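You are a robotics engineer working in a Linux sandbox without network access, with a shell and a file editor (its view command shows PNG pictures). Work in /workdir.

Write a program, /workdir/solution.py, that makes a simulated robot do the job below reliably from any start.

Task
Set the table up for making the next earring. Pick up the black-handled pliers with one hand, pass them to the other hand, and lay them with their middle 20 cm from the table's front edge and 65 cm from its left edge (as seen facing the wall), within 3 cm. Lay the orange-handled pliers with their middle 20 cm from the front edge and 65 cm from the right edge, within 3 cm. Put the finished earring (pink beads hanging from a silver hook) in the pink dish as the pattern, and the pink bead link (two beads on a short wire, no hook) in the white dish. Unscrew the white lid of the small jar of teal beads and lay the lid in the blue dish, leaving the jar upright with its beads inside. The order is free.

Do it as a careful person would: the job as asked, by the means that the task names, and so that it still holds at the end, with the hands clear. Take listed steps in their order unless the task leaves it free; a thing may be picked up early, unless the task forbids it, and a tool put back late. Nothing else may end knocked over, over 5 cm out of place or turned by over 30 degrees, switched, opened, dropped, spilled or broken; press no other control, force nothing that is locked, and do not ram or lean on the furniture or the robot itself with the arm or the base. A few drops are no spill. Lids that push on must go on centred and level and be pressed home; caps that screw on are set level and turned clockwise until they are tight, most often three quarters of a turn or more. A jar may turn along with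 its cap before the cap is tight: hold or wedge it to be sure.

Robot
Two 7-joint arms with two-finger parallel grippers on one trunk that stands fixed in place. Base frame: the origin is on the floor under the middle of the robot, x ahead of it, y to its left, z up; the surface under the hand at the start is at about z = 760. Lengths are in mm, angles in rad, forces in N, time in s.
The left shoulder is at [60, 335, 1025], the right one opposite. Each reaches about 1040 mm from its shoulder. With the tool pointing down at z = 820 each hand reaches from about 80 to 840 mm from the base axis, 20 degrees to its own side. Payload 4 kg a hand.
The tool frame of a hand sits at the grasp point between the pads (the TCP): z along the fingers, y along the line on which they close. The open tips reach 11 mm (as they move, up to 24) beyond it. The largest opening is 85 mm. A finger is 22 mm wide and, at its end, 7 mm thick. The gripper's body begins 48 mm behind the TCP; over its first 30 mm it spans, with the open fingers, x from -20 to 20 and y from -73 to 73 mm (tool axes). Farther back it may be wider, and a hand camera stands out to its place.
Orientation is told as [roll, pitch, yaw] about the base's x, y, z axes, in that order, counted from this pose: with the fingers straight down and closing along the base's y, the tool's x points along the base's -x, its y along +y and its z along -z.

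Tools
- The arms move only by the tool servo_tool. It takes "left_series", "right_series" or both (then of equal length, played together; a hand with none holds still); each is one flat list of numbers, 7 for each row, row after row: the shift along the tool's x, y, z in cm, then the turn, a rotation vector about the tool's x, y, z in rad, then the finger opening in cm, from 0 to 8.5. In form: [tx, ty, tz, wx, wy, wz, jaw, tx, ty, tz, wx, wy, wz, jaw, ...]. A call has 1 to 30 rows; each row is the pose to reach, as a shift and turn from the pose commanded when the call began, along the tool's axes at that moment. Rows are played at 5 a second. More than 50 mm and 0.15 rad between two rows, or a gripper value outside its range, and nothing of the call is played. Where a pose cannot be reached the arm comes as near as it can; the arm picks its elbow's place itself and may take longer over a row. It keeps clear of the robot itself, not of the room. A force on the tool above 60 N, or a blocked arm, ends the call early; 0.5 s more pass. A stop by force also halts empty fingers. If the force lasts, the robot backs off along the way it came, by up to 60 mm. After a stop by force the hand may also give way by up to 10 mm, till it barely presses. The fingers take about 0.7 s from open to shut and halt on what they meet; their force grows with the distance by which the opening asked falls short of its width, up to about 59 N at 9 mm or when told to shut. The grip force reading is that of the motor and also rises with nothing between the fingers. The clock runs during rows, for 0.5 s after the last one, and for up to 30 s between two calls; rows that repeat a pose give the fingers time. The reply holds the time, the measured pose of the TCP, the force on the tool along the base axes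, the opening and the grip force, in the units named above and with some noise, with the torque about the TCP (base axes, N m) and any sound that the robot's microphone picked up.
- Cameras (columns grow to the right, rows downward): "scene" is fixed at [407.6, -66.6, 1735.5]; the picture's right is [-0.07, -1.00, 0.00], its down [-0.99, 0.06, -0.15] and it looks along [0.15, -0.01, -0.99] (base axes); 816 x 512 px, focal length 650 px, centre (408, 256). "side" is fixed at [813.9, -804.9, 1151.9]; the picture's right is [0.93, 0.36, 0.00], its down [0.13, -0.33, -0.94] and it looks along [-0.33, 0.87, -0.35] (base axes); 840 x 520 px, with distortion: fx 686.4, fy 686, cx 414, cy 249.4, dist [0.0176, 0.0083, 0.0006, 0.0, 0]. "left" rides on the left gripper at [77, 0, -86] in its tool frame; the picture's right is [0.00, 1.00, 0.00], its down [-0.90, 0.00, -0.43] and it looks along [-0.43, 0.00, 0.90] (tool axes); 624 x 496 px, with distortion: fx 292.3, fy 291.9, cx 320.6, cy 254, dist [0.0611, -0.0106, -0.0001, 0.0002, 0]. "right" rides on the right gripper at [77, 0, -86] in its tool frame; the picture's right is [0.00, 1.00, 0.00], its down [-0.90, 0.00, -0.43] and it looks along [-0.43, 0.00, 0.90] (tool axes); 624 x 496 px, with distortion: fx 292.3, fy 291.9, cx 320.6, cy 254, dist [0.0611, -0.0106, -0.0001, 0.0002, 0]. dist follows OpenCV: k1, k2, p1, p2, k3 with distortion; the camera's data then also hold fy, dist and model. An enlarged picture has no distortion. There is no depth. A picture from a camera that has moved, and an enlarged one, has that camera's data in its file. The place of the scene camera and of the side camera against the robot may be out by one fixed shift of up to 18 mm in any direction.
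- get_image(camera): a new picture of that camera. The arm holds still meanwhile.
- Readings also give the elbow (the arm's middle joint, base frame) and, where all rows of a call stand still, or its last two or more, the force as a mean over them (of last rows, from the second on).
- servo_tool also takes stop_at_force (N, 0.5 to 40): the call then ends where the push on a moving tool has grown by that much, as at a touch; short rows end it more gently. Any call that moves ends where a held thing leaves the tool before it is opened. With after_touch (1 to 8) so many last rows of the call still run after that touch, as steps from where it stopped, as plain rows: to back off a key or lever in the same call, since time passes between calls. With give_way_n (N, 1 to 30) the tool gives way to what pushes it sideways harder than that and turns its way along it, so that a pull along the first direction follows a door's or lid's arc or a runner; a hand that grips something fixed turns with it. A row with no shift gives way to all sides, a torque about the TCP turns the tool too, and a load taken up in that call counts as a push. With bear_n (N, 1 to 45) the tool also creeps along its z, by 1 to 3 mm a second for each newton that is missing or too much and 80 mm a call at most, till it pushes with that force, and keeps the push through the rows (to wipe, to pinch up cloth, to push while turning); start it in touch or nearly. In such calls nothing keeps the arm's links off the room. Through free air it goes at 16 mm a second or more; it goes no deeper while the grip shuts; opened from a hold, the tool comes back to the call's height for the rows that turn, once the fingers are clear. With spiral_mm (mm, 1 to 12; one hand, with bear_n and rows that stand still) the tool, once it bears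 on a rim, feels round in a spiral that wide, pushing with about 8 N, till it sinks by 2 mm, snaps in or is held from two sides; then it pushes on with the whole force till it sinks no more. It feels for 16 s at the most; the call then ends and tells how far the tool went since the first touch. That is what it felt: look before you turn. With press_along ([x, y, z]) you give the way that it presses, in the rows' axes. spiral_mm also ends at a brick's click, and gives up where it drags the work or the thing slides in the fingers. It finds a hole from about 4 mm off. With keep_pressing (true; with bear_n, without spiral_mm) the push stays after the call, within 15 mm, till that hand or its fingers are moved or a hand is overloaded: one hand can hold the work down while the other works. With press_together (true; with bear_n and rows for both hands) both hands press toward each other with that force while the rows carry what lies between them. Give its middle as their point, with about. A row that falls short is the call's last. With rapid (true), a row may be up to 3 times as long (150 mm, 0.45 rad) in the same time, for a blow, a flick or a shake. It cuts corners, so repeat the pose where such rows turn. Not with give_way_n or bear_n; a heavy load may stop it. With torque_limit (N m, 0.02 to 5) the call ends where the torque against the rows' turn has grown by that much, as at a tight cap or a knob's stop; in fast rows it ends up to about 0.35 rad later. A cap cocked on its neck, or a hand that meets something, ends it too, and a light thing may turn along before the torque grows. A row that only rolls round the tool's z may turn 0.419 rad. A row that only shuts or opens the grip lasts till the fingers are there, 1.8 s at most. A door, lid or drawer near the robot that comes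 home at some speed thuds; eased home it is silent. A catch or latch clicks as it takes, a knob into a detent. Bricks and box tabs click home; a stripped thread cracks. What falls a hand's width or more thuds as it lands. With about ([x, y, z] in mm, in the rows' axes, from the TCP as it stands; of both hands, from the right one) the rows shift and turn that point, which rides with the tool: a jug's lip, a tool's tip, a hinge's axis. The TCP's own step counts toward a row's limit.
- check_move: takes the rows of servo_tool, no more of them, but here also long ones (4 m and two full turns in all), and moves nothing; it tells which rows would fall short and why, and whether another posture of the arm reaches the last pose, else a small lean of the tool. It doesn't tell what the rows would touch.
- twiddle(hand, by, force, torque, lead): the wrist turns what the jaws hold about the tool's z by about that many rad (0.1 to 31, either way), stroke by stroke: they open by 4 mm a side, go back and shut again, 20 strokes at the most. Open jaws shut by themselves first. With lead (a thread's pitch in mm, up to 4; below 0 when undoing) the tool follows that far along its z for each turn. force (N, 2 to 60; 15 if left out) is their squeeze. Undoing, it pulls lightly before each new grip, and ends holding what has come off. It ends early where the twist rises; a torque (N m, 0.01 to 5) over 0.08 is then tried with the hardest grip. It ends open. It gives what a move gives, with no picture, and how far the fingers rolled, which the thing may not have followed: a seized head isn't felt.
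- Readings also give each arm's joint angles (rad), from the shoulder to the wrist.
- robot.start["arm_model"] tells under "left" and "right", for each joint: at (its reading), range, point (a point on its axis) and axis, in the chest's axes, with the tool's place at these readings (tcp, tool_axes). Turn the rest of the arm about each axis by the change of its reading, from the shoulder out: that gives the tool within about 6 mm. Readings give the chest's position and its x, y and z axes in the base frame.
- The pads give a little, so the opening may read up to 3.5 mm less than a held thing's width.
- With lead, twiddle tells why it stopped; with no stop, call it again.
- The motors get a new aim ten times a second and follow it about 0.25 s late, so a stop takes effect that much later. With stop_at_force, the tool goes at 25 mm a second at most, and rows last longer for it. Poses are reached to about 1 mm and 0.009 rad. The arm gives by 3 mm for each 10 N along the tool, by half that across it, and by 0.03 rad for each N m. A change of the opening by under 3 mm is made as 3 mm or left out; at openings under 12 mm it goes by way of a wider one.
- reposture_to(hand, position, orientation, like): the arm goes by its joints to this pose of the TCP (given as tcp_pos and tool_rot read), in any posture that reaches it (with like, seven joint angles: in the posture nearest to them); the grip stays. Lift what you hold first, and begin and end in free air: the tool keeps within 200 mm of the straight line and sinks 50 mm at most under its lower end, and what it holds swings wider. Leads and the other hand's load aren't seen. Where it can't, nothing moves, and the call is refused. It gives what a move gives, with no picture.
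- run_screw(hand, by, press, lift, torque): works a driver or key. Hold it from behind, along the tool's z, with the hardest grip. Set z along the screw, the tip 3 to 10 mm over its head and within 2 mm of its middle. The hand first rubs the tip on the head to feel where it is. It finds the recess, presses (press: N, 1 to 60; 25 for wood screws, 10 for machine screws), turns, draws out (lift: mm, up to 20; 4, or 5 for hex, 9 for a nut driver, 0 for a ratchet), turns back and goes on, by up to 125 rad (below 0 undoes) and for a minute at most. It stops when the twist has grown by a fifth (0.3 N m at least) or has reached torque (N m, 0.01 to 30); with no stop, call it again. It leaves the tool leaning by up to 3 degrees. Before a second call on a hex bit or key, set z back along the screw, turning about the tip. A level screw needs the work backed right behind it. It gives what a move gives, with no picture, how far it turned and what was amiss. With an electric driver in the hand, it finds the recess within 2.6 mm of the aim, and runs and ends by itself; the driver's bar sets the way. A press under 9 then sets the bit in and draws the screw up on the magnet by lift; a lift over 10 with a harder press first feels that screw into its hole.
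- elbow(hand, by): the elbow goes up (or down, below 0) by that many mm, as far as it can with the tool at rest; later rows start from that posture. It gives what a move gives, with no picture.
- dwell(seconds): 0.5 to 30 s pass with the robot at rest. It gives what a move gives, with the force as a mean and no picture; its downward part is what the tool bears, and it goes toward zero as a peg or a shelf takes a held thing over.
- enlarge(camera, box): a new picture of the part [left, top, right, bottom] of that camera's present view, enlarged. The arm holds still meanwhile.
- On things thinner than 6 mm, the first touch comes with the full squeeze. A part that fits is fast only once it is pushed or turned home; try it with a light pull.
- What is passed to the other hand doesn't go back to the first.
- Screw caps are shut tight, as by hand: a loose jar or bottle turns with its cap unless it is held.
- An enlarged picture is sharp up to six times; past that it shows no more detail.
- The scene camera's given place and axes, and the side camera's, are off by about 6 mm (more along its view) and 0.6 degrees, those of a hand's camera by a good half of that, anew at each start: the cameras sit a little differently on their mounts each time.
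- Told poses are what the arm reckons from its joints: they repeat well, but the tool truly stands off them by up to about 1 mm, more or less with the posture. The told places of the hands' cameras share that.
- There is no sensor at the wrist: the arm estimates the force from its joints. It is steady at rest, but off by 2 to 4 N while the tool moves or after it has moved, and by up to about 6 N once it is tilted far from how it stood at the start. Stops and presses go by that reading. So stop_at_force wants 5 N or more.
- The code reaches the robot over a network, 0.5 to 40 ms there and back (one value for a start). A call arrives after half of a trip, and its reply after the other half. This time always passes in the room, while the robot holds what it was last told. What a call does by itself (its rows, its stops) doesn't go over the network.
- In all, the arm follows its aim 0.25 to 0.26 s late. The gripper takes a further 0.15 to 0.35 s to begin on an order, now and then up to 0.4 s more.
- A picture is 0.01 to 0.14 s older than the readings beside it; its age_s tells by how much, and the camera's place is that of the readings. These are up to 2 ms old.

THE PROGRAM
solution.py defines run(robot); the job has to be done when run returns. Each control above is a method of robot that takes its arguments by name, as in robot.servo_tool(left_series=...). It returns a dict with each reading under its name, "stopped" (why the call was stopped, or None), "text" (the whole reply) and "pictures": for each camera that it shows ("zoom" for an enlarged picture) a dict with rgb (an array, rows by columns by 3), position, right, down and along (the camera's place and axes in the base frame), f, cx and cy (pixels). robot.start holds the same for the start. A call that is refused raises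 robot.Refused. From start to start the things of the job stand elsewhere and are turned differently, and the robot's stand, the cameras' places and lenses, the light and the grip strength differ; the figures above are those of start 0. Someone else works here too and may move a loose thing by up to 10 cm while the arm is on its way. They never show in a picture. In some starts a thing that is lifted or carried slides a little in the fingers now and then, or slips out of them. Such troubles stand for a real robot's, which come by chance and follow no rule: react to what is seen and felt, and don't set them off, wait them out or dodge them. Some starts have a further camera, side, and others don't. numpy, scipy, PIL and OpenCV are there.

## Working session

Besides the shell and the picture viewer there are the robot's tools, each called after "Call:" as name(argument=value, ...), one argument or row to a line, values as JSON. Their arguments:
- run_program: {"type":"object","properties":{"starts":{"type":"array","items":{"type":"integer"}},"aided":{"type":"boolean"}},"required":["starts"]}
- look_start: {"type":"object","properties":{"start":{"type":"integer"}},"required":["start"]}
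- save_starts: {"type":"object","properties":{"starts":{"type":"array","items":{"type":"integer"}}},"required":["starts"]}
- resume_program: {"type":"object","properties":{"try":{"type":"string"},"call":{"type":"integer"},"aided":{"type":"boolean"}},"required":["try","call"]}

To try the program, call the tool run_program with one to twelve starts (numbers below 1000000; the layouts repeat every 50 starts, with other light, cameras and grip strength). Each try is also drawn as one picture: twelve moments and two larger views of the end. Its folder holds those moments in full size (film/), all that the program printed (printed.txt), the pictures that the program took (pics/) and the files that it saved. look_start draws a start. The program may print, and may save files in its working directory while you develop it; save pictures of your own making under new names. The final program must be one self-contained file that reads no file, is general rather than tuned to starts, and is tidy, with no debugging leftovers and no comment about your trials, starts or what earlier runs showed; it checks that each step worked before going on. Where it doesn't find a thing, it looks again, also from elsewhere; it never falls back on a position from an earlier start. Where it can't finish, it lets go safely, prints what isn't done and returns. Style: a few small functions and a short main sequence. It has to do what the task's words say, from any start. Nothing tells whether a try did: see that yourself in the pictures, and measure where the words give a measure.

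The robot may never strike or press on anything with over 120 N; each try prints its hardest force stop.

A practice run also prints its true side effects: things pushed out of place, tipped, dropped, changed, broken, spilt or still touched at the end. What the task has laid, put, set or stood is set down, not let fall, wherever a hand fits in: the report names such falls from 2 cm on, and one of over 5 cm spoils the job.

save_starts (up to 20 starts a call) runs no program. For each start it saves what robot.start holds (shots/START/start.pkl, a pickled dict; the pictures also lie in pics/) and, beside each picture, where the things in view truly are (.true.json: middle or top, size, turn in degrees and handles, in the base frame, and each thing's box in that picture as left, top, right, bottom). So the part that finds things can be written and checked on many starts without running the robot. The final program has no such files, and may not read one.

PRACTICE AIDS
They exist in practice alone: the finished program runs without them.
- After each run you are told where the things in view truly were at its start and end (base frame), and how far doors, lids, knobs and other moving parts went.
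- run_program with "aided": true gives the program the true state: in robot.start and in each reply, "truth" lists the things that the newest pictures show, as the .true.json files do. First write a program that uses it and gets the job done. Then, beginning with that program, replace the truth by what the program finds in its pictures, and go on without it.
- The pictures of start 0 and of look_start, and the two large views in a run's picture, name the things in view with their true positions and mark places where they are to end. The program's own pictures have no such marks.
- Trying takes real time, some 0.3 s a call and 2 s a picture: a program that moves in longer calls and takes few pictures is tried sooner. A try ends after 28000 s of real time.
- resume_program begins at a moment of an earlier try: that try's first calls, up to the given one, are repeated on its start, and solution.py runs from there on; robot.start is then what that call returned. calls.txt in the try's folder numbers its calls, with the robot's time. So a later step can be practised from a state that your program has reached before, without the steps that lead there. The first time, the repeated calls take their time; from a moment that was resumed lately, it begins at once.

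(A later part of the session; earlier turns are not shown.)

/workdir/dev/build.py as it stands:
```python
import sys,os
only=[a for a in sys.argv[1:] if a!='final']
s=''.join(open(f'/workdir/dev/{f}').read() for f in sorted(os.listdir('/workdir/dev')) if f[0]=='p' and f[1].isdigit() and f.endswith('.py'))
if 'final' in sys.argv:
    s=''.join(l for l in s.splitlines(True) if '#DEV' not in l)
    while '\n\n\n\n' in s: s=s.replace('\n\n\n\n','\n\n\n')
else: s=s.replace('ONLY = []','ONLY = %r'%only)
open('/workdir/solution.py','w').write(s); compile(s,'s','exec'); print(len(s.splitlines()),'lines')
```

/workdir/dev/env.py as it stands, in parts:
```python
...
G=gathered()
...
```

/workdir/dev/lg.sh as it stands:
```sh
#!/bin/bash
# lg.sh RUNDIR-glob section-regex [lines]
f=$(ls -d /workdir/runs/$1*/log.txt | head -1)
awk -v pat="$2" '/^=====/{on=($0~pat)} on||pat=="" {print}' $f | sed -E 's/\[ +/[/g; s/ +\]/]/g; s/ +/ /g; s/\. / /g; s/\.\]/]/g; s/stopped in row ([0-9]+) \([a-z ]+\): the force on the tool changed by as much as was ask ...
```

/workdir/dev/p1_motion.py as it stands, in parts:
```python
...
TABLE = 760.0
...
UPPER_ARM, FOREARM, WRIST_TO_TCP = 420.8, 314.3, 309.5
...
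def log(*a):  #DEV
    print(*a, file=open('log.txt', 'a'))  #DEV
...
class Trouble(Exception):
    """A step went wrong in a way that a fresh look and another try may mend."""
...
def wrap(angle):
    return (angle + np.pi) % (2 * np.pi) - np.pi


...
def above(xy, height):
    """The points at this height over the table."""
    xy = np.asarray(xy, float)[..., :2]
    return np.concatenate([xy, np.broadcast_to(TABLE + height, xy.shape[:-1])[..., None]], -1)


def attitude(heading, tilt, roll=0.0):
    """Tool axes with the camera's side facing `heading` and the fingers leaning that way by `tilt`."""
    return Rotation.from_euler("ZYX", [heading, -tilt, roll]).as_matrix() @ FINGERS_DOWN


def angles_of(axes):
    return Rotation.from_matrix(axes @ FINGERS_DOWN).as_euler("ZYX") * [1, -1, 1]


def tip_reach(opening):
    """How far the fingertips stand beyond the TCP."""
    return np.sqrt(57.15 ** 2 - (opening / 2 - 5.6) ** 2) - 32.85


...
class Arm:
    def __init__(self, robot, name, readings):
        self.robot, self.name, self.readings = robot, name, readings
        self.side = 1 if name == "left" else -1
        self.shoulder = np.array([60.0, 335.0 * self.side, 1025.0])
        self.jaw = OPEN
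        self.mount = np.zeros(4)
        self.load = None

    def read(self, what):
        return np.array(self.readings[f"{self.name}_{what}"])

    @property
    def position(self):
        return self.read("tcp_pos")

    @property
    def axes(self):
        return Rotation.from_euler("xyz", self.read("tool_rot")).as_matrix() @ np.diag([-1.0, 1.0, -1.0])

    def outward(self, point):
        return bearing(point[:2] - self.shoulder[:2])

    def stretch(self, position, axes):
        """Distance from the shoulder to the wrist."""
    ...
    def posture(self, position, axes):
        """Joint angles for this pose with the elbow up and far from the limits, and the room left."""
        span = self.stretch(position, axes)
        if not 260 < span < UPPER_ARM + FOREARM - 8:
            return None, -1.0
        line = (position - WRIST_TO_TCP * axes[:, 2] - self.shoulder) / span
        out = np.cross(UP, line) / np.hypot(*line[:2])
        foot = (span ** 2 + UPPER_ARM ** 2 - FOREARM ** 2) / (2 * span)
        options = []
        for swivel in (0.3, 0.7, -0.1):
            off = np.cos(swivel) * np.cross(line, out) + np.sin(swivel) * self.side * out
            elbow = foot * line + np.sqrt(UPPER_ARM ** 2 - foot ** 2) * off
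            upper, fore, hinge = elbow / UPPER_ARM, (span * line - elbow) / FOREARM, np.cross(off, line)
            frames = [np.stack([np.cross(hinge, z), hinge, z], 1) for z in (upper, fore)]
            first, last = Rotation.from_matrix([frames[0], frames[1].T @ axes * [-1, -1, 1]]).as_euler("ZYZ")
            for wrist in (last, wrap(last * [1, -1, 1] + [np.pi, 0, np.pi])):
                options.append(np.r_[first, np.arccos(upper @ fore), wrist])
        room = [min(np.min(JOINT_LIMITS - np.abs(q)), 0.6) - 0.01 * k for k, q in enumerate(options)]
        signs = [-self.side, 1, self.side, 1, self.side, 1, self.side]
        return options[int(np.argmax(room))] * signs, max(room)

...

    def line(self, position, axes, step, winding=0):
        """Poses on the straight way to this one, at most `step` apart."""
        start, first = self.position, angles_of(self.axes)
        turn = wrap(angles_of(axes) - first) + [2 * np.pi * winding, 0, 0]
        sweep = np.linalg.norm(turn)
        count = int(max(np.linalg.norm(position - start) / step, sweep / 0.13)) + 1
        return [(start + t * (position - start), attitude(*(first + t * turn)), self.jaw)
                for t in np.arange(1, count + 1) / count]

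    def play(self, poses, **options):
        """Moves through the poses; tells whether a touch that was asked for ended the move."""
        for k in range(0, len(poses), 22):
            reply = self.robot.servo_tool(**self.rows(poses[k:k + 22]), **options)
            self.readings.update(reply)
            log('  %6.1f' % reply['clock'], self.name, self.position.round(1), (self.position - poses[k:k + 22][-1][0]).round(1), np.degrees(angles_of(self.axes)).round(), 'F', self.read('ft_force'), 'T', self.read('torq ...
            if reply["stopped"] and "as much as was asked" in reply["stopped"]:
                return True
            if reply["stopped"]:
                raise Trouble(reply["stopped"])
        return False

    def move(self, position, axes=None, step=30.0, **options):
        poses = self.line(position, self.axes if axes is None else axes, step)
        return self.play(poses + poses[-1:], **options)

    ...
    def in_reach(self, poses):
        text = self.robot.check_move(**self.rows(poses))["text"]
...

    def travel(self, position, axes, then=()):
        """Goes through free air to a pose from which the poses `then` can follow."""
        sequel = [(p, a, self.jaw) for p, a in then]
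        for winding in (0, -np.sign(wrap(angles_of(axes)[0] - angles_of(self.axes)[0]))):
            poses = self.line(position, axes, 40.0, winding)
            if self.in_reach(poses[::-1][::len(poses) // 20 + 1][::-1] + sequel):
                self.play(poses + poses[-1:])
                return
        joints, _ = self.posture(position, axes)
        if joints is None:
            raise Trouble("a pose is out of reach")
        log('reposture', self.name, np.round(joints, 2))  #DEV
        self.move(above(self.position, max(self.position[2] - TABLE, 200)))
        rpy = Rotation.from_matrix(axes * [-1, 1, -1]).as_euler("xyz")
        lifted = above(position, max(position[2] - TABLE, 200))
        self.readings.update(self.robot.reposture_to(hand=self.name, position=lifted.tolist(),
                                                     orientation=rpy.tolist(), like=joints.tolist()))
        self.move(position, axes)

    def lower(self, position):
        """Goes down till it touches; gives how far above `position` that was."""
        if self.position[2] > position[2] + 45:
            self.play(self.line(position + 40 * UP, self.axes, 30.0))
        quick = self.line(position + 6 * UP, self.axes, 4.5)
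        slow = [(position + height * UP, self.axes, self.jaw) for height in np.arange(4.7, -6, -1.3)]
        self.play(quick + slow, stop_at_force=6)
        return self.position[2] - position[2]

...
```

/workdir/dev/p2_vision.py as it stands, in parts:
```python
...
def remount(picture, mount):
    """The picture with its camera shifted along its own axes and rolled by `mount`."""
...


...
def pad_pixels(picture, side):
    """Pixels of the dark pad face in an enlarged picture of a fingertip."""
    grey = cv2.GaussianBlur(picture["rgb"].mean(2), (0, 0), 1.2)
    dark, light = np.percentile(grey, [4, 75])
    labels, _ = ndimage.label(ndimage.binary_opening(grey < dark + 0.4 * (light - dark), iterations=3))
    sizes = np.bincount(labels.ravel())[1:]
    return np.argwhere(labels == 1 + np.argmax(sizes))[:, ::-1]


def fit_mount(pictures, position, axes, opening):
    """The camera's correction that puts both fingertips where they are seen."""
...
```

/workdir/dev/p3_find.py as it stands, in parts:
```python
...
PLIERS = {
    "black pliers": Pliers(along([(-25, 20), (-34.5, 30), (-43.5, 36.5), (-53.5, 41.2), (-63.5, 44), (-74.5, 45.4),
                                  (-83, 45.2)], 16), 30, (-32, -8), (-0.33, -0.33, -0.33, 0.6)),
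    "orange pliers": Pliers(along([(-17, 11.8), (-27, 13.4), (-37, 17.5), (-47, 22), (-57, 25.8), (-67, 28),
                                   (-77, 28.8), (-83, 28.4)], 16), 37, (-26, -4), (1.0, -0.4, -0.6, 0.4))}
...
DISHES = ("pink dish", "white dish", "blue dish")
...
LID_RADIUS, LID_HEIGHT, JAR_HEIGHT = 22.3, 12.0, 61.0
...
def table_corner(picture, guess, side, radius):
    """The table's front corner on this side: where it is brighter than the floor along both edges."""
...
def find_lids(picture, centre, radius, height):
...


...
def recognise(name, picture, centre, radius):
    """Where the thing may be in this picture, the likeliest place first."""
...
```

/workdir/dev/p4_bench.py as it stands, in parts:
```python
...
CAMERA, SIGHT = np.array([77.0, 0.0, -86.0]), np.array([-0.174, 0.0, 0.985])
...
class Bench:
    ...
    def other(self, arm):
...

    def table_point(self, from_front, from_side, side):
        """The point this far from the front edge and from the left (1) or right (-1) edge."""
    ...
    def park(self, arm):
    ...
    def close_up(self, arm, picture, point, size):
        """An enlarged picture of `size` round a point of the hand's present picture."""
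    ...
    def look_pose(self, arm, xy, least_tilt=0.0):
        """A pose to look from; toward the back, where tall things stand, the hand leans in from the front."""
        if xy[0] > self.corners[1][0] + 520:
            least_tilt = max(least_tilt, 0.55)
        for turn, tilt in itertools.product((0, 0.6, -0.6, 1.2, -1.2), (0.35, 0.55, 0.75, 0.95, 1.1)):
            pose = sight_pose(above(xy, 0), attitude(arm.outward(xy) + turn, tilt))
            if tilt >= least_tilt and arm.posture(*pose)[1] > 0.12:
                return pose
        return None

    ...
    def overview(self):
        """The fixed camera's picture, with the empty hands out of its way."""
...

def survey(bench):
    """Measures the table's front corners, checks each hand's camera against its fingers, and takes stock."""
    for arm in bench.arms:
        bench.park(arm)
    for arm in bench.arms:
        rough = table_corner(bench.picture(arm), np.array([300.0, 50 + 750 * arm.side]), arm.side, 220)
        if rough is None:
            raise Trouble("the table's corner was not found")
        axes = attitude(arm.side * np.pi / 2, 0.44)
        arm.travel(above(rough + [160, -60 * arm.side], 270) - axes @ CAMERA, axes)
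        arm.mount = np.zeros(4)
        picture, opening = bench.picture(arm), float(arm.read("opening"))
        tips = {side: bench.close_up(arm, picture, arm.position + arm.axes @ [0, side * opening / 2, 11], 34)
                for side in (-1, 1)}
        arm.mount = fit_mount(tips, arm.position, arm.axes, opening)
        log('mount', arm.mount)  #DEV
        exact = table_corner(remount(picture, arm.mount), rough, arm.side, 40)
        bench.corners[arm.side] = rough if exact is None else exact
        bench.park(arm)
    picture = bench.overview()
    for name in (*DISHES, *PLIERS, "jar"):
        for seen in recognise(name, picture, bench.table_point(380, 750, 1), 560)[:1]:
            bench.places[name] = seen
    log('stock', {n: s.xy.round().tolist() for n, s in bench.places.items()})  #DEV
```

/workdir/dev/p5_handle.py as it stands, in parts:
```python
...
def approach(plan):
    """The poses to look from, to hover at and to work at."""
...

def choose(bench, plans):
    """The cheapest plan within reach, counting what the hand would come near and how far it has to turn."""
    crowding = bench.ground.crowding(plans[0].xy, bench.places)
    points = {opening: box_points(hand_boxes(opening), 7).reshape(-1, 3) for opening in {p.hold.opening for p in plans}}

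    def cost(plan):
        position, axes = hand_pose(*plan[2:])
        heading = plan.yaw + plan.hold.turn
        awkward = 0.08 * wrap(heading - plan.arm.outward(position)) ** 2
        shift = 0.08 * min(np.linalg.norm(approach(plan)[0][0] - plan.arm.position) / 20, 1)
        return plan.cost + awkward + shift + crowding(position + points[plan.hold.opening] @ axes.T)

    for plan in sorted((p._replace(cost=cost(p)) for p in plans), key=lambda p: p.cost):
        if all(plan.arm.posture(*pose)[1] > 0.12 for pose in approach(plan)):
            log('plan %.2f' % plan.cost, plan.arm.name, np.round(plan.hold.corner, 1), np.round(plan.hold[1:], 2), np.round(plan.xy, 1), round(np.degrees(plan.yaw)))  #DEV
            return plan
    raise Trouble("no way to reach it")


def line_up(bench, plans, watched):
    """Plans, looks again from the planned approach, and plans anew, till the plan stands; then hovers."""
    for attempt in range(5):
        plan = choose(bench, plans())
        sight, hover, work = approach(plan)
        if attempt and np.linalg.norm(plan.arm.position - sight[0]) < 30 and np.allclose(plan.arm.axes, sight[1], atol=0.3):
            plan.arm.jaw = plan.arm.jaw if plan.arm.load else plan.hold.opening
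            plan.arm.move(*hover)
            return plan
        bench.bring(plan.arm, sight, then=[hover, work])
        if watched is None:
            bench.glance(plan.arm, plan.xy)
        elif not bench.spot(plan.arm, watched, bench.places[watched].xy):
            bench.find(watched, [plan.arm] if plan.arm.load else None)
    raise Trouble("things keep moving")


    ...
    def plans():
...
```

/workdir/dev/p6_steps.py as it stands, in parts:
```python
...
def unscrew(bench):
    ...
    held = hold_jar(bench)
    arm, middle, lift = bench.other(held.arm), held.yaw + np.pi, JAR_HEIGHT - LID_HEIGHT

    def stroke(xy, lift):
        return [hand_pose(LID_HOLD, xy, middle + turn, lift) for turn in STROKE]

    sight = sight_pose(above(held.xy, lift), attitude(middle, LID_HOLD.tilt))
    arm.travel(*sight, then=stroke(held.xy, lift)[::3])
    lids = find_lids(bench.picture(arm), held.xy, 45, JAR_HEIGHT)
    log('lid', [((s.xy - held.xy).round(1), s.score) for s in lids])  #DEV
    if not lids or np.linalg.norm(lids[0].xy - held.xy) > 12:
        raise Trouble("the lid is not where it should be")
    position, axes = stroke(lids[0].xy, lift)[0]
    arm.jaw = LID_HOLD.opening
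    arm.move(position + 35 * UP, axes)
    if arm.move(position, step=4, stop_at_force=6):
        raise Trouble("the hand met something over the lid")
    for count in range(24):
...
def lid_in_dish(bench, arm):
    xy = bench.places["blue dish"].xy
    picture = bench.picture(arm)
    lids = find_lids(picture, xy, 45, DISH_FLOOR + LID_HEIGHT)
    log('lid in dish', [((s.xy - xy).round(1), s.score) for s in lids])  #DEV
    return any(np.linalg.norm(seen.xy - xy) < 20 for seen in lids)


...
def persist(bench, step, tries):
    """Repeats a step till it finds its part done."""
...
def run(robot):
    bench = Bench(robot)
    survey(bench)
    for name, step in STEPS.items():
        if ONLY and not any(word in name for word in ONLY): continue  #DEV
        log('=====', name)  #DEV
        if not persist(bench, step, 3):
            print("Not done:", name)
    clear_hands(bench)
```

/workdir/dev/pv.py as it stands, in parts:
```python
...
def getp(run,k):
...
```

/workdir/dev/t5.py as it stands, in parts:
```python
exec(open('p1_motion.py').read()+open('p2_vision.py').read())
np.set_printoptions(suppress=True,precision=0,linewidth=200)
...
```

```bash
cd /workdir/dev; python - <<'E'
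import re
def sub(f,a,b,n=1):
    s=open(f).read(); assert s.count(a)>=1,(f,a); open(f,'w').write(s.replace(a,b) if n==0 else s.replace(a,b,n))
f='p1_motion.py'
sub(f,"""        self.load = None

    def read""","""        self.load = None
        self.barred = []

    def read""")
sub(f,"""        if not 260 < span < UPPER_ARM + FOREARM - 8:
            return None, -1.0
""","""        if not 330 < span < UPPER_ARM + FOREARM - 8 or any(alike((position, axes), pose) for pose in self.barred):
            return None, -1.0
""")
sub(f,"""def tip_reach(opening):""","""def alike(pose, other):
    return np.linalg.norm(pose[0] - other[0]) < 30 and np.abs(pose[1] - other[1]).max() < 0.3


def tip_reach(opening):""")
s=open(f).read()
i=s.index('    def line(self'); j=s.index('    def play(self')
s=s[:i]+'''    def line(self, position, axes, step, winding=0, start=None):
        """Poses on the straight way to this one, at most `step` apart."""
        origin, first = (start or self.pose)[0], angles_of((start or self.pose)[1])
        turn = wrap(angles_of(axes) - first)
        turn[0] -= 2 * np.pi * winding * np.sign(turn[0])
        count = int(max(np.linalg.norm(position - origin) / step, np.linalg.norm(turn) / 0.13)) + 1
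        return [(origin + t * (position - origin), attitude(*(first + t * turn)), self.jaw)
                for t in np.arange(1, count + 1) / count]

'''+s[j:]
i=s.index('    def travel(self'); j=s.index('    def lower(self')
s=s[:i]+'''    def routes(self, position, axes):
        """Straight ways to a pose, turning either way round, and then ways by the middle of the arm's range."""
        hub = (np.array([520.0, 50.0 + 220 * self.side, 960.0]), attitude(0.0, 0.44))
        for winding in (0, 1):
            yield self.line(position, axes, 40.0, winding)
        for first, second in itertools.product((0, 1), (0, 1)):
            yield self.line(*hub, 40.0, first) + self.line(position, axes, 40.0, second, start=hub)

    def travel(self, position, axes, then=()):
        """Goes through free air to a pose from which the poses `then` can follow."""
        sequel = [(p, a, self.jaw) for p, a in then]
        for poses in self.routes(position, axes):
            if self.in_reach(poses[::-1][::len(poses) // 20 + 1][::-1] + sequel):
                self.play(poses + poses[-1:])
                return
        joints, _ = self.posture(position, axes)
        self.barred.append((position, axes))
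        if joints is None:
            raise Trouble("a pose is out of reach")
        log('reposture', self.name, np.round(joints, 2))  #DEV
        self.move(above(self.position, max(self.position[2] - TABLE, 200)))
        rpy = Rotation.from_matrix(axes * [-1, 1, -1]).as_euler("xyz")
        lifted = above(position, max(position[2] - TABLE, 200))
        self.readings.update(self.robot.reposture_to(hand=self.name, position=lifted.tolist(),
                                                     orientation=rpy.tolist(), like=joints.tolist()))
        self.move(position, axes)
        if not alike(self.pose, (position, axes)) or sequel and not self.in_reach(sequel):
            raise Trouble("a pose is out of reach")
        self.barred.pop()

'''+s[j:]
s=s.replace('''    def outward(self, point):''','''    @property
    def pose(self):
        return self.position, self.axes

    def outward(self, point):''')
open(f,'w').write(s)

sub('p2_vision.py',"dark + 0.4 * (light - dark)","dark + 0.22 * (light - dark)")

f='p4_bench.py'
sub(f,"""        for turn, tilt in itertools.product((0, 0.6, -0.6, 1.2, -1.2), (0.35, 0.55, 0.75, 0.95, 1.1)):
""","""        options = itertools.product((0, 0.6, -0.6, 1.2, -1.2, 1.8, -1.8), (0.35, 0.55, 0.75, 0.95, 1.1))
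        for turn, tilt in sorted(options, key=lambda option: 0.2 * abs(option[0]) + option[1]):
""")
s=open(f).read()
i=s.index('def survey(bench)')
s=s[:i]+'''def calibrate(bench, arm, corner):
    """Checks the hand's camera against its fingertips, seen before bare table; gives a picture of the corner."""
    axes = attitude(arm.side * np.pi / 2, 0.44)
    for from_front, from_side in ((135, 70), (135, 150), (160, 230), (135, 70)):
        arm.travel(above(corner + [from_front, -from_side * arm.side], 235) - axes @ CAMERA, axes)
        picture, opening = bench.picture(arm), float(arm.read("opening"))
        tips = {side: bench.close_up(arm, picture, arm.position + arm.axes @ [0, side * opening / 2, 11], 34)
                for side in (-1, 1)}
        mount = fit_mount(tips, arm.position, arm.axes, opening)
        log('mount', mount)  #DEV
        if np.all(np.abs(mount) < [8, 8, 12, 0.025]):
            arm.mount = mount
            break
    return remount(picture, arm.mount)


def survey(bench):
    """Measures the table's front corners with the hands' cameras, and takes stock of the things."""
    for arm in bench.arms:
        bench.park(arm)
    for arm in bench.arms:
        arm.mount = np.zeros(4)
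        rough = table_corner(bench.picture(arm), np.array([300.0, 50 + 750 * arm.side]), arm.side, 220)
        if rough is None:
            raise Trouble("the table's corner was not found")
        exact = table_corner(calibrate(bench, arm, rough), rough, arm.side, 40)
        bench.corners[arm.side] = rough if exact is None else exact
        bench.park(arm)
    picture = bench.overview()
    for name in (*DISHES, *PLIERS, "jar"):
        for seen in recognise(name, picture, bench.table_point(380, 750, 1), 560)[:1]:
            bench.places[name] = seen
    log('stock', {n: s.xy.round().tolist() for n, s in bench.places.items()})  #DEV
    return True
'''
open(f,'w').write(s)

f='p5_handle.py'
sub(f,"def choose(bench, plans):","def choose(bench, plans, inertia):")
sub(f,"""        shift = 0.08 * min(np.linalg.norm(approach(plan)[0][0] - plan.arm.position) / 20, 1)
""","""        sight = approach(plan)[0]
        shift = inertia * (not alike(sight, plan.arm.pose)) + min(np.linalg.norm(sight[0] - plan.arm.position) / 2000, 0.2)
""")
sub(f,"choose(bench, plans())","choose(bench, plans(), inertia=0.6 * attempt)")
sub(f,"if attempt and np.linalg.norm(plan.arm.position - sight[0]) < 30 and np.allclose(plan.arm.axes, sight[1], atol=0.3):","if attempt and alike(sight, plan.arm.pose):")
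f='p6_steps.py'
sub(f,"""    lids = find_lids(bench.picture(arm), held.xy, 45, JAR_HEIGHT)
""","""    picture = bench.picture(arm)
    lids = find_lids(dict(picture, free=np.ones_like(picture["free"])), held.xy, 45, JAR_HEIGHT)
""")
sub(f,"persist(bench, step, 3)","persist(bench, step, 4)")
E
cat > /tmp/t7.py <<'E'
import sys; sys.path.insert(0,'/workdir/dev')
from env import *
from pv import getp
for n,(d,T) in G.items():
    for h in ('left','right'):
        f={s:d['finger_%s%d'%(h,s)]['raw'] for s in (-1,1)}; print(n,h,fit_mount(f,f[1]['tcp'],f[1]['axes'],f[1]['opening']))
p=getp('008',67); p['free'][:]=1
print(find_lids(p,np.array([480.,-140]),60,JAR_HEIGHT))
for k in (3,4):
    p=getp('008',k); px=pad_pixels(p,1); print(px.min(0),px.max(0))
E
python /tmp/t7.py; python build.py
```

```text
1 left [0.19 3.38 0.26 0.  ]
1 right [-3.32 -1.19  3.25 -0.  ]
2 left [-2.8  -0.03 -3.93  0.  ]
2 right [  0.98   0.24 -10.28  -0.  ]
5 left [-0.39  2.47  9.17  0.  ]
5 right [-0.69 -2.6   4.36 -0.  ]
7 left [ 1.   -3.68 -3.65  0.  ]
7 right [-0.32  4.28 -0.36  0.  ]
11 left [1.47 1.33 1.91 0.  ]
11 right [-1.34  3.02  1.1   0.01]
16 left [ 1.66 -0.59 -9.28 -0.  ]
16 right [-3.39  0.3   1.31  0.  ]
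19 left [-0.78  3.73 -2.67 -0.  ]
19 right [-3.04 -1.14  4.17  0.  ]
23 left [-3.   -4.63  2.96  0.  ]
23 right [ 3.63 -0.31  4.46 -0.  ]
[Seen(xy=array([ 466.04, -134.62]), yaw=0.0, score=np.float32(0.5908438))]
[  0 134] [284 496]
[358 132] [623 496]
1229 lines
```

```bash
cd /workdir/dev; sed -i 's/\[8, 8, 12, 0.025\]/[10, 10, 20, 0.025]/' p4_bench.py; python build.py
```

```text
1229 lines
```

Call:
run_program(
  starts=[5,2,7,11],
)

```text
start 5: the program crashed; ended at 64 s after 53 calls; force stops 0; side effects: earring drop is still touched; picture: runs/009_start5/film.png
truly, at the start (base frame, mm): flat-nose pliers middle [739.0, 36.0, 765.0], turned -90.0 degrees; work table top [650.0, 100.0, 760.0], turned -90.0 degrees; round-nose pliers middle [535.0, 14.0, 766.0], turned -90.0 degrees; bead earring middle [490.0, 92.0, 761.0], turned 169.0 degrees; sorting dish middle [710.0, -160.0, 772.0], turned -90.0 degrees; bead link middle [694.0, 196.0, 763.0], turned 114.0 degrees; sorting dish middle [389.0, -142.0, 772.0], turned 117.0 degrees; teal bead jar middle [480.0, -140.0, 789.0], turned -90.0 degrees; sorting dish middle [370.0, 34.0, 772.0], turned 43.0 degrees; jar lid middle [480.0, -140.0, 815.0], turned -90.0 degrees; brass bangle middle [620.0, -320.0, 762.0], turned -90.0 degrees; steel bangle middle [650.0, -235.0, 762.0], turned -90.0 degrees; ear hook middle [593.0, 255.0, 761.0], turned -35.0 degrees; head pin middle [568.0, 314.0, 761.0], turned 160.0 degrees; head pin middle [572.0, 314.0, 761.0], turned 164.0 degrees; head pin middle [576.0, 313.0, 761.0], turned 169.0 degrees
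truly, at the end (base frame, mm): flat-nose pliers middle [739.0, 36.0, 765.0], turned -90.0 degrees; work table top [650.0, 100.0, 760.0], turned -90.0 degrees; round-nose pliers middle [535.0, 14.0, 766.0], turned -90.0 degrees; bead earring middle [523.0, 129.0, 770.0], turned 98.0 degrees; sorting dish middle [710.0, -160.0, 772.0], turned -90.0 degrees; bead link middle [694.0, 196.0, 763.0], turned 114.0 degrees; sorting dish middle [389.0, -142.0, 772.0], turned 117.0 degrees; teal bead jar middle [480.0, -140.0, 789.0], turned -90.0 degrees; sorting dish middle [370.0, 34.0, 772.0], turned 43.0 degrees; bead drop middle [534.0, 126.0, 778.0], turned to -0.5 degrees (shut -125.0, open 125.0); ear hook middle [621.0, 119.0, 761.0], turned 9.0 degrees; ear hook middle [605.0, 176.0, 761.0], turned -29.0 degrees; ear hook middle [620.0, 145.0, 761.0], turned -92.0 degrees; ear hook middle [621.0, 150.0, 761.0], turned -5.0 degrees; ear hook middle [620.0, 119.0, 761.0], turned -166.0 degrees; round-nose pliers handle middle [509.0, 10.0, 766.0], turned to -0.0 degrees (shut 0.0, open 15.0)
truly, parts that move: kitchen scale tare button slides from 0 (shut) to 2 (open) mm: -0 at the start, -0 to -0 on the way, -0 at the end; round-nose pliers handle turns from 0 (shut) to 15 (open) degrees: -0 at the start, -0 to -0 on the way, -0 at the end; bead drop turns from -125 (shut) to 125 (open) degrees: -101.7 at the start, -101.7 to 2.4 on the way, -0.5 at the end
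trouble: something is in the way
Traceback (most recent call last):
  File "solution.py", line 1212, in persist
    if step(bench):
       ~~~~^^^^^^^
  File "solution.py", line 1188, in <lambda>
    "put the earring in the pink dish": lambda bench: sort_beads(bench, "earring"),
                                                      ~~~~~~~~~~^^^^^^^^^^^^^^^^^^
  File "solution.py", line 1002, in sort_beads
    set_down(bench, over_dish(bench, arm, dish, DISH_FLOOR, middle=(5 * (name == "earring"), 0)))
    ~~~~~~~~^^^^^^^^^^^^^^^^^^^^^^^^^^^^^^^^^^^^^^^^^^^^^^^^^^^^^^^^^^^^^^^^^^^^^^^^^^^^^^^^^^^^^
  File "solution.py", line 937, in set_down
    raise Trouble("something is in the way")
<run_path>.Trouble: something is in the way

During handling of the above exception, another exception occurred:

Traceback (most recent call last):
  File "solution.py", line 1227, in run
    if not persist(bench, step, 4):
           ~~~~~~~^^^^^^^^^^^^^^^^
  File "solution.py", line 1217, in persist
    clear_hands(bench)
    ~~~~~~~~~~~^^^^^^^
  File "solution.py", line 1201, in clear_hands
    set_aside(bench, arm)
    ~~~~~~~~~^^^^^^^^^^^^
  File "solution.py", line 961, in set_aside
    lay(bench, arm, bench.table_point(260, 760, 1), 90)
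    ~~~^^^^^^^^^^^^^^^^^^^^^^^^^^^^^^^^^^^^^^^^^^^^^^^^
  File "solution.py", line 955, in lay
    set_down(bench, line_up(bench, lambda: [Plan(cost, arm, hold, xy, yaw, -hold.corner[2] * (hold.corner[2] < 0))
    ~~~~~~~~^^^^^^^^^^^^^^^^^^^^^^^^^^^^^^^^^^^^^^^^^^^^^^^^^^^^^^^^^^^^^^^^^^^^^^^^^^^^^^^^^^^^^^^^^^^^^^^^^^^^^^
  File "solution.py", line 937, in set_down
    raise Trouble("something is in the way")
<run_path>.Trouble: something is in the way

start 2: the program ran to its end; ended at 705 s after 517 calls; force stops 0; side effects: none; picture: runs/009_start2/film.png
truly, at the start (base frame, mm): flat-nose pliers middle [739.0, -14.0, 765.0], turned -90.0 degrees; work table top [650.0, 50.0, 760.0], turned -90.0 degrees; round-nose pliers middle [557.0, -52.0, 766.0], turned -90.0 degrees; sorting dish middle [512.0, -313.0, 772.0], turned 108.0 degrees; bead link middle [694.0, 146.0, 763.0], turned 114.0 degrees; sorting dish middle [632.0, -64.0, 772.0], turned 172.0 degrees; teal bead jar middle [480.0, -190.0, 789.0], turned -90.0 degrees; sorting dish middle [524.0, 77.0, 772.0], turned 8.0 degrees; ear hook middle [593.0, 205.0, 761.0], turned -35.0 degrees; jar lid middle [480.0, -190.0, 815.0], turned -90.0 degrees; ear hook middle [605.0, 126.0, 761.0], turned -29.0 degrees; ear hook middle [633.0, 187.0, 761.0], turned -151.0 degrees; ear hook middle [637.0, 191.0, 761.0], turned -1.0 degrees; ear hook middle [621.0, 100.0, 761.0], turned -5.0 degrees; ear hook middle [620.0, 95.0, 761.0], turned -92.0 degrees; ear hook middle [621.0, 69.0, 761.0], turned 9.0 degrees
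truly, at the end (base frame, mm): flat-nose pliers middle [457.0, 146.0, 765.0], turned -38.0 degrees; work table top [650.0, 50.0, 760.0], turned -90.0 degrees; round-nose pliers middle [461.0, -50.0, 766.0], turned -88.0 degrees; sorting dish middle [512.0, -313.0, 772.0], turned 108.0 degrees; bead link middle [630.0, -62.0, 767.0], turned 130.0 degrees; sorting dish middle [632.0, -64.0, 772.0], turned 172.0 degrees; teal bead jar middle [480.0, -190.0, 789.0], turned -90.0 degrees; sorting dish middle [524.0, 77.0, 772.0], turned 8.0 degrees; sponge middle [580.0, -480.0, 776.0]; water jug middle [630.0, -625.0, 832.0], turned -70.0 degrees; bead drop middle [512.0, -310.0, 767.0], turned to -124.5 degrees (shut -125.0, open 125.0); kitchen scale middle [610.0, 670.0, 769.0], turned -90.0 degrees; brass bangle middle [620.0, -370.0, 762.0], turned -90.0 degrees; jar lid middle [480.0, -190.0, 815.0], turned -90.0 degrees; steel bangle middle [650.0, -285.0, 762.0], turned -90.0 degrees; teardrop pendant mould middle [750.0, 580.0, 764.0], turned -90.0 degrees
truly, parts that move: round-nose pliers handle turns from 0 (shut) to 15 (open) degrees: -0 at the start, -0 to -0 on the way, -0 at the end; cleaner time key slides from 0 (shut) to 2 (open) mm: -0 at the start, -0 to -0 on the way, -0 at the end; kitchen scale tare button slides from 0 (shut) to 2 (open) mm: -0 at the start, -0 to -0 on the way, -0 at the end; cleaner start key slides from 0 (shut) to 2 (open) mm: -0 at the start, -0 to -0 on the way, -0 at the end; pin end turns from 0 (shut) to 85 (open) degrees: -0 at the start, -0 to -0 on the way, -0 at the end; flat-nose pliers handle turns from 0 (shut) to 24 (open) degrees: -0 at the start, -0 to -0 on the way, -0 at the end; bead drop turns from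 -125 (shut) to 125 (open) degrees: -101.7 at the start, -125 to -96.7 on the way, -124.5 at the end; phone side button slides from 0 (shut) to 1 (open) mm: -0 at the start, -0 to -0 on the way, -0 at the end
trouble: the jar was not found
trouble: the jar was not found
trouble: the jar was not found
trouble: the jar was not found
Not done: unscrew the lid and lay it in the blue dish

start 7: the program ran to its end; ended at 487 s after 411 calls; force stops 0; side effects: none; picture: runs/009_start7/film.png
truly, at the start (base frame, mm): flat-nose pliers middle [739.0, 86.0, 765.0], turned -90.0 degrees; work table top [650.0, 150.0, 760.0], turned -90.0 degrees; round-nose pliers middle [662.0, 32.0, 766.0], turned -90.0 degrees; bead earring middle [910.0, 265.0, 761.0], turned -48.0 degrees; sorting dish middle [710.0, -110.0, 772.0], turned -90.0 degrees; bead link middle [694.0, 246.0, 763.0], turned 114.0 degrees; sorting dish middle [438.0, -184.0, 772.0], turned 7.0 degrees; teal bead jar middle [480.0, -90.0, 789.0], turned -90.0 degrees; sorting dish middle [453.0, 181.0, 772.0], turned -7.0 degrees; jar lid middle [480.0, -90.0, 815.0], turned -90.0 degrees; steel bangle middle [650.0, -185.0, 762.0], turned -90.0 degrees; brass bangle middle [620.0, -270.0, 762.0], turned -90.0 degrees; sponge middle [580.0, -380.0, 776.0]; gift box lid middle [770.0, -210.0, 781.0], turned -90.0 degrees; round-nose pliers handle middle [636.0, 28.0, 766.0], turned to -0.0 degrees (shut 0.0, open 15.0); ear hook middle [605.0, 226.0, 761.0], turned -29.0 degrees
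truly, at the end (base frame, mm): flat-nose pliers middle [453.0, 275.0, 765.0], turned 95.0 degrees; work table top [650.0, 150.0, 760.0], turned -90.0 degrees; round-nose pliers middle [460.0, 49.0, 766.0], turned -103.0 degrees; bead earring middle [910.0, 265.0, 761.0], turned -48.0 degrees; sorting dish middle [710.0, -110.0, 772.0], turned -90.0 degrees; bead link middle [439.0, -183.0, 767.0], turned 21.0 degrees; sorting dish middle [438.0, -184.0, 772.0], turned 7.0 degrees; teal bead jar middle [480.0, -90.0, 789.0], turned -90.0 degrees; sorting dish middle [453.0, 181.0, 772.0], turned -7.0 degrees; water jug middle [630.0, -525.0, 832.0], turned -70.0 degrees; kitchen scale tare button middle [524.0, 715.0, 779.0], slid to -0.0 (shut 0.0, open 2.0); sponge middle [580.0, -380.0, 776.0]; head pin middle [572.0, 364.0, 761.0], turned 164.0 degrees; head pin middle [576.0, 363.0, 761.0], turned 169.0 degrees; head pin middle [581.0, 363.0, 761.0], turned 174.0 degrees; head pin middle [585.0, 366.0, 761.0], turned 178.0 degrees
truly, parts that move: round-nose pliers handle turns from 0 (shut) to 15 (open) degrees: -0 at the start, -0 to -0 on the way, -0 at the end; kitchen scale tare button slides from 0 (shut) to 2 (open) mm: -0 at the start, -0 to -0 on the way, -0 at the end; cleaner start key slides from 0 (shut) to 2 (open) mm: -0 at the start, -0 to -0 on the way, -0 at the end; bead drop turns from -125 (shut) to 125 (open) degrees: -101.7 at the start, -101.7 to -101.7 on the way, -101.7 at the end; pin end turns from 0 (shut) to 85 (open) degrees: 0 at the start, 0 to 0 on the way, 0 at the end; pin end turns from 0 (shut) to 85 (open) degrees: 0 at the start, 0 to 0 on the way, 0 at the end; pin end turns from 0 (shut) to 85 (open) degrees: 0 at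 the start, 0 to 0 on the way, 0 at the end; pin end turns from 0 (shut) to 85 (open) degrees: 0 at the start, 0 to 0 on the way, 0 at the end
trouble: stopped in row 2 (left hand): the arm was blocked (hand on something outside); t
trouble: stopped in row 2 (left hand): the arm was blocked (hand on something outside); t
trouble: stopped in row 2 (left hand): the arm was blocked (hand on something outside); t
trouble: stopped in row 2 (left hand): the arm was blocked (hand on something outside); t
Not done: put the earring in the pink dish
trouble: the jar was not found
trouble: the jar was not found
trouble: the jar was not found
trouble: the jar was not found
Not done: unscrew the lid and lay it in the blue dish

start 11: the program crashed; ended at 151 s after 134 calls; force stops 0; side effects: none; picture: runs/009_start11/film.png
truly, at the start (base frame, mm): flat-nose pliers middle [839.0, 86.0, 765.0], turned -90.0 degrees; work table top [750.0, 150.0, 760.0], turned -90.0 degrees; round-nose pliers middle [749.0, 48.0, 766.0], turned -90.0 degrees; sorting dish middle [810.0, -110.0, 772.0], turned -90.0 degrees; bead link middle [794.0, 246.0, 763.0], turned 114.0 degrees; sorting dish middle [593.0, -217.0, 772.0], turned -156.0 degrees; teal bead jar middle [580.0, -90.0, 789.0], turned -90.0 degrees; sorting dish middle [522.0, 5.0, 772.0], turned 91.0 degrees; jar lid middle [580.0, -90.0, 815.0], turned -90.0 degrees; ear hook middle [705.0, 226.0, 761.0], turned -29.0 degrees; steel bangle middle [750.0, -185.0, 762.0], turned -90.0 degrees; brass bangle middle [720.0, -270.0, 762.0], turned -90.0 degrees; ear hook middle [720.0, 195.0, 761.0], turned -92.0 degrees; ear hook middle [737.0, 291.0, 761.0], turned -1.0 degrees; ear hook middle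 [720.0, 169.0, 761.0], turned -166.0 degrees; sponge middle [680.0, -380.0, 776.0]
truly, at the end (base frame, mm): flat-nose pliers middle [839.0, 86.0, 765.0], turned -90.0 degrees; work table top [750.0, 150.0, 760.0], turned -90.0 degrees; round-nose pliers middle [749.0, 48.0, 766.0], turned -90.0 degrees; bead earring middle [690.0, 47.0, 761.0], turned -106.0 degrees; sorting dish middle [810.0, -110.0, 772.0], turned -90.0 degrees; bead link middle [794.0, 246.0, 763.0], turned 114.0 degrees; sorting dish middle [593.0, -217.0, 772.0], turned -156.0 degrees; teal bead jar middle [580.0, -90.0, 789.0], turned -90.0 degrees; sorting dish middle [522.0, 5.0, 772.0], turned 91.0 degrees; jar lid middle [580.0, -90.0, 815.0], turned -90.0 degrees; bead drop middle [703.0, 57.0, 763.0], turned to -87.4 degrees (shut -125.0, open 125.0); round-nose pliers handle middle [723.0, 44.0, 766.0], turned to -0.0 degrees (shut 0.0, open 15.0); steel bangle middle [747.0, -178.0, 762.0], turned -130.0 degrees; ear hook middle [721.0, 169.0, 761.0], turned 9.0 degrees; brass bangle middle [720.0, -270.0, 762.0], turned -90.0 degrees; ear hook middle [720.0, 169.0, 761.0], turned -166.0 degrees
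truly, parts that move: round-nose pliers handle turns from 0 (shut) to 15 (open) degrees: -0 at the start, -0 to -0 on the way, -0 at the end; kitchen scale tare button slides from 0 (shut) to 2 (open) mm: -0 at the start, -0 to -0 on the way, -0 at the end; cleaner start key slides from 0 (shut) to 2 (open) mm: -0 at the start, -0 to -0 on the way, -0 at the end; bead drop turns from -125 (shut) to 125 (open) degrees: -101.7 at the start, -101.7 to 35.3 on the way, -87.4 at the end; flat-nose pliers handle turns from 0 (shut) to 24 (open) degrees: -0 at the start, -0 to -0 on the way, -0 at the end; pin end turns from 0 (shut) to 85 (open) degrees: 0 at the start, 0 to 0 on the way, 0 at the end; pin end turns from 0 (shut) to 85 (open) degrees: 0 at the start, 0 to 0 on the way, 0 at the end; pin end turns from 0 (shut) to 85 (open) degrees: 0 at the start, 0 to 0 on the way, 0 at the end
 File "solution.py", line 1212, in persist
    if step(bench):
       ~~~~^^^^^^^
  File "solution.py", line 1188, in <lambda>
    "put the earring in the pink dish": lambda bench: sort_beads(bench, "earring"),
                                                      ~~~~~~~~~~^^^^^^^^^^^^^^^^^^
  File "solution.py", line 1002, in sort_beads
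    set_down(bench, over_dish(bench, arm, dish, DISH_FLOOR, middle=(5 * (name == "earring"), 0)))
    ~~~~~~~~^^^^^^^^^^^^^^^^^^^^^^^^^^^^^^^^^^^^^^^^^^^^^^^^^^^^^^^^^^^^^^^^^^^^^^^^^^^^^^^^^^^^^
  File "solution.py", line 937, in set_down
    raise Trouble("something is in the way")
<run_path>.Trouble: something is in the way

During handling of the above exception, another exception occurred:

Traceback (most recent call last):
  File "solution.py", line 1227, in run
    if not persist(bench, step, 4):
           ~~~~~~~^^^^^^^^^^^^^^^^
  File "solution.py", line 1217, in persist
    clear_hands(bench)
    ~~~~~~~~~~~^^^^^^^
  File "solution.py", line 1201, in clear_hands
    set_aside(bench, arm)
    ~~~~~~~~~^^^^^^^^^^^^
  File "solution.py", line 961, in set_aside
    lay(bench, arm, bench.table_point(260, 760, 1), 90)
    ~~~^^^^^^^^^^^^^^^^^^^^^^^^^^^^^^^^^^^^^^^^^^^^^^^^
  File "solution.py", line 955, in lay
    set_down(bench, line_up(bench, lambda: [Plan(cost, arm, hold, xy, yaw, -hold.corner[2] * (hold.corner[2] < 0))
                    ~~~~~~~^^^^^^^^^^^^^^^^^^^^^^^^^^^^^^^^^^^^^^^^^^^^^^^^^^^^^^^^^^^^^^^^^^^^^^^^^^^^^^^^^^^^^^^
  File "solution.py", line 892, in line_up
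    bench.bring(plan.arm, sight, then=[hover, work])
    ~~~~~~~~~~~^^^^^^^^^^^^^^^^^^^^^^^^^^^^^^^^^^^^^
  File "solution.py", line 654, in bring
    arm.travel(*pose, then=then)
    ~~~~~~~~~~^^^^^^^^^^^^^^^^^^
  File "solution.py", line 222, in travel
    self.play(poses + poses[-1:])
    ~~~~~~~~~^^^^^^^^^^^^^^^^^^^^
  File "solution.py", line 190, in play
    raise Trouble(reply["stopped"])
<run_path>.Trouble: stopped in row 8 (right hand): the held thing left the tool; the commanded pose is now the measured one
```

```bash
cd /workdir; dev/lg.sh 009_start5 "earring" | head -50; echo; dev/lg.sh 009_start2 "earring" | head -40
```

```text
===== put the earring in the pink dish
pic 10
 33.5 left [418.4 141.5 870.3] [-1.4 -0.9 0.3] [-28 20 -0] F [-1.6 -0.3 -1.9] T [0.17 -0.54 -0.04] jaw 85.1 0.1 
pic 11
glance left [492 104] [('blue dish', [372.8, 34.5], 0.52)]
pic 12
spot earring [([505.9, 96.4], 162, 0.9)]
plan 1.01 left [0.5 1.9 0] [3.64 0.35 5.7 19] [505.9 96.4] 162
 36.0 left [424.9 79.4 870.2] [-0.1 0.2 0.2] [11 20 -0] F [-1.8 0.5 -1.3] T [0.08 -0.55 -0.18] jaw 85.1 0.0 
pic 13
glance left [506 96] [('blue dish', [372.2, 35.3], 0.58)]
pic 14
spot earring [([505.2, 96.8], 163, 0.93)]
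plan 1.00 left [-1.4 0.9 0] [3.64 0.55 5.7 19] [505.2 96.8] 163
 37.9 left [503.6 95.7 871.2] [0.5 0.8 -0.2] [12 32 0] F [-0.3 -0.7 0.7] T [0.28 -0.17 -0.01] jaw 19.2 0.0 
 38.9 left [503.5 94 826.8] [0.4 -0.9 0.5] [12 32 -0] F [-0.6 -0.3 -1.2] T [0.34 -0.39 -0.16] jaw 19.2 0.0 
 42.6 left [502.4 94.9 786.1] [-0.7 0 5.5] [12 32 -0] F [-0.9 -0.1 -0.5] T [0.15 -0.28 -0.01] jaw 19.2 0.0 TOUCH 16 
 43.6 left [502.5 95 786.1] [0.1 0.1 -0.4] [12 32 -0] F [-0.7 -0.1 -0.9] T [0.14 -0.29 -0.02] jaw 19.2 0.1 
 45.1 left [502.5 95.1 786.2] [0 0.1 0.1] [12 32 -0] F [-1 0.5 -0.9] T [0.11 -0.39 -0.15] jaw 6.1 58.0 
 46.4 left [502.5 95.2 871.4] [0 0.1 0.2] [12 32 -0] F [-1.7 -0.8 -2.1] T [0.18 -0.46 0.02] jaw 6.1 57.5 
plan 0.71 left [-1.4 0.9 0] [3.64 0.55 5.7 19] [701 -157.8] 120
 48.5 left [608.6 -103.1 871.8] [0.5 -0.2 -1.2] [-31 31 0] F [-0.9 -0.9 -2.2] T [0.34 -0.29 -0.06] jaw 6.1 58.0 
pic 15
glance left [698 -154] [('pink dish', [710.9, -159.6], 0.65)]
spot pink dish [([710.9, -159.6], 0, 0.65)]
plan 0.62 left [-1.4 0.9 0] [3.64 0.55 5.7 19] [713.4 -163.9] 120
 50.6 left [710.1 -163.4 874.2] [-0.4 0.5 -0.2] [-31 31 0] F [-1.8 -0.2 -2.4] T [0 -0.8 -0.18] jaw 6.1 58.8 
 51.5 left [711.6 -164 829.3] [1.1 -0.1 -0.1] [-31 31 0] F [-1.2 -0.6 -0.5] T [0.21 -0.48 -0.15] jaw 6.1 58.2 
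 54.0 left [711.4 -164.6 804.7] [0.9 -0.7 21] [-31 32 -0] F [-0.4 -0.3 -0.7] T [0.14 -0.37 -0.19] jaw 6.1 58.0 TOUCH 10 
TROUBLE something is in the way
plan 0.29 left [-1.4 0.9 0] [3.64 0.55 5.7 19] [534 128] 165
 55.8 left [710.8 -164.2 870.3] [-0.6 0.4 0.3] [-31 31 -0] F [-0.6 -0.5 -1.1] T [0.05 -0.29 -0.23] jaw 6.1 57.3 
 58.5 left [428 99.9 869.5] [-1.5 -1.2 -0.5] [14 32 -0] F [0 -0.2 -1.1] T [0.27 -0.2 0.09] jaw 6.1 58.0 
pic 16
glance left [534 128] []
plan 0.10 left [-1.4 0.9 0] [3.64 0.55 5.7 19] [534 128] 165
 60.8 left [531.9 125.8 872.1] [-0.1 -0.2 0.7] [13 32 0] F [-1.3 1.3 -2.7] T [0.14 -0.65 -0.4] jaw 6.1 58.3 
 61.7 left [531.5 126 825.7] [-0.5 0 -0.7] [13 32 0] F [-0.3 0.5 -0.2] T [0.2 -0.09 -0.28] jaw 6.1 57.6 
 63.9 left [533.3 125.9 801.3] [1.3 -0.1 20.6] [14 32 -0] F [-1.2 -1.1 -1.3] T [0.39 -0.49 -0.19] jaw 6.1 58.4 TOUCH 9 

===== put the earring in the pink dish
pic 10
 34.4 left [616.8 184.9 870.6] [-1.2 -0.6 0.6] [-15 20 -0] F [1.4 0.7 1.3] T [-0.19 0.31 -0.03] jaw 85.1 0.1 
pic 11
glance left [696 164] []
pic 12
spot earring []
 37.1 left [787.3 17.2 869.5] [-0.5 -0.7 -0.5] [-24 32 0] F [1.6 0.8 1.3] T [-0.23 0.39 -0.23] jaw 85.1 0.0 
pic 13
glance left [888 -26] []
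pic 14
spot earring [([884.9, -46.3], -144, 0.88)]
plan 0.96 right [-1.2 -0 0] [3.14 0.55 5.7 14] [884.9 -46.3] -144
 42.2 left [430.6 570.9 1039.9] [0.6 0.9 -0.1] [69 25 -0] F [0.5 1.7 1.6] T [-0.4 -0.11 -0.03] jaw 85.1 0.2 
 46.0 right [797.4 -109.7 868.9] [-0.3 -0.4 -1.1] [36 31 -0] F [0.4 0.9 -1.7] T [-0.08 0.06 -0.14] jaw 85.1 0.0 
pic 15
glance right [885 -46] []
pic 16
spot earring [([881.2, -42.8], -140, 1.0)]
plan 1.44 right [-4.2 0 0] [3.14 0.95 5.7 14] [881.2 -42.8] -140
 48.8 right [737.4 -165.1 870.1] [0.6 -0.7 0.1] [40 55 -0] F [1.4 1.7 -1] T [-0.1 -0.02 -0.2] jaw 85.1 0.0 
pic 17
glance right [881 -43] []
pic 18
spot earring [([881.2, -42.0], -140, 0.92)]
plan 0.80 right [-4.2 0 0] [3.14 0.95 5.7 14] [881.2 -42] -140
 51.9 right [873.3 -47.2 867.2] [-0.9 0.7 -0.8] [40 54 0] F [1 1.1 -1] T [0.05 0.04 -0.23] jaw 13.7 0.2 
 52.8 right [874.5 -47.8 823.1] [0.3 0.1 0] [40 54 0] F [2.3 1.4 -1.4] T [0.12 0.1 0.01] jaw 13.7 0.2 
 57.2 right [874.9 -48.3 782.6] [0.7 -0.4 5.2] [40 55 0] F [2.2 2.6 -1.6] T [0.1 0 -0.21] jaw 13.7 0.1 TOUCH 17 
 58.1 right [874.9 -48.3 782.6] [0 0 -0.3] [40 55 0] F [2.2 2.7 -1.7] T [0.11 -0.01 -0.21] jaw 13.7 0.0 
 59.9 right [874.9 -48.4 782.7] [0 -0.1 0.1] [40 54 1] F [2.3 2.3 -2.3] T [0.09 0 -0.22] jaw 5.5 54.5 
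 61.2 right [874.6 -47.7 867.3] [-0.3 0.7 -0.4] [40 54 1] F [0.4 0.7 -1.7] T [0 0.01 -0.29] jaw 5.5 54.5 
plan 0.83 right [-4.2 0 0] [3.14 0.75 5.7 14] [519.5 -290.2] -120
 64.9 right [449.2 -410.7 872.9] [-0.5 0.4 -0.1] [60 43 -0] F [1.3 1 -0.1] T [-0.04 0.12 -0.01] jaw 5.5 54.3 
pic 19
glance right [517 -294] [('pink dish', [510.0, -312.0], 0.67)]
spot pink dish [([510.0, -312.0], 0, 0.67)]
plan 0.66 right [-4.2 0 0] [3.14 0.75 5.7 14] [512.5 -307.7] -120
 66.9 right [510.8 -311.9 872.6] [0.4 -0.5 -0.6] [60 43 0] F [0.6 2 -0.2] T [-0.27 0.07 -0.31] jaw 5.5 54.0 
 67.8 right [510.6 -311.4 828.5] [0.2 -0 0.3] [60 43 -0] F [0 0.2 0.2] T [0.06 0.03 -0.11] jaw 5.5 54.1 
```

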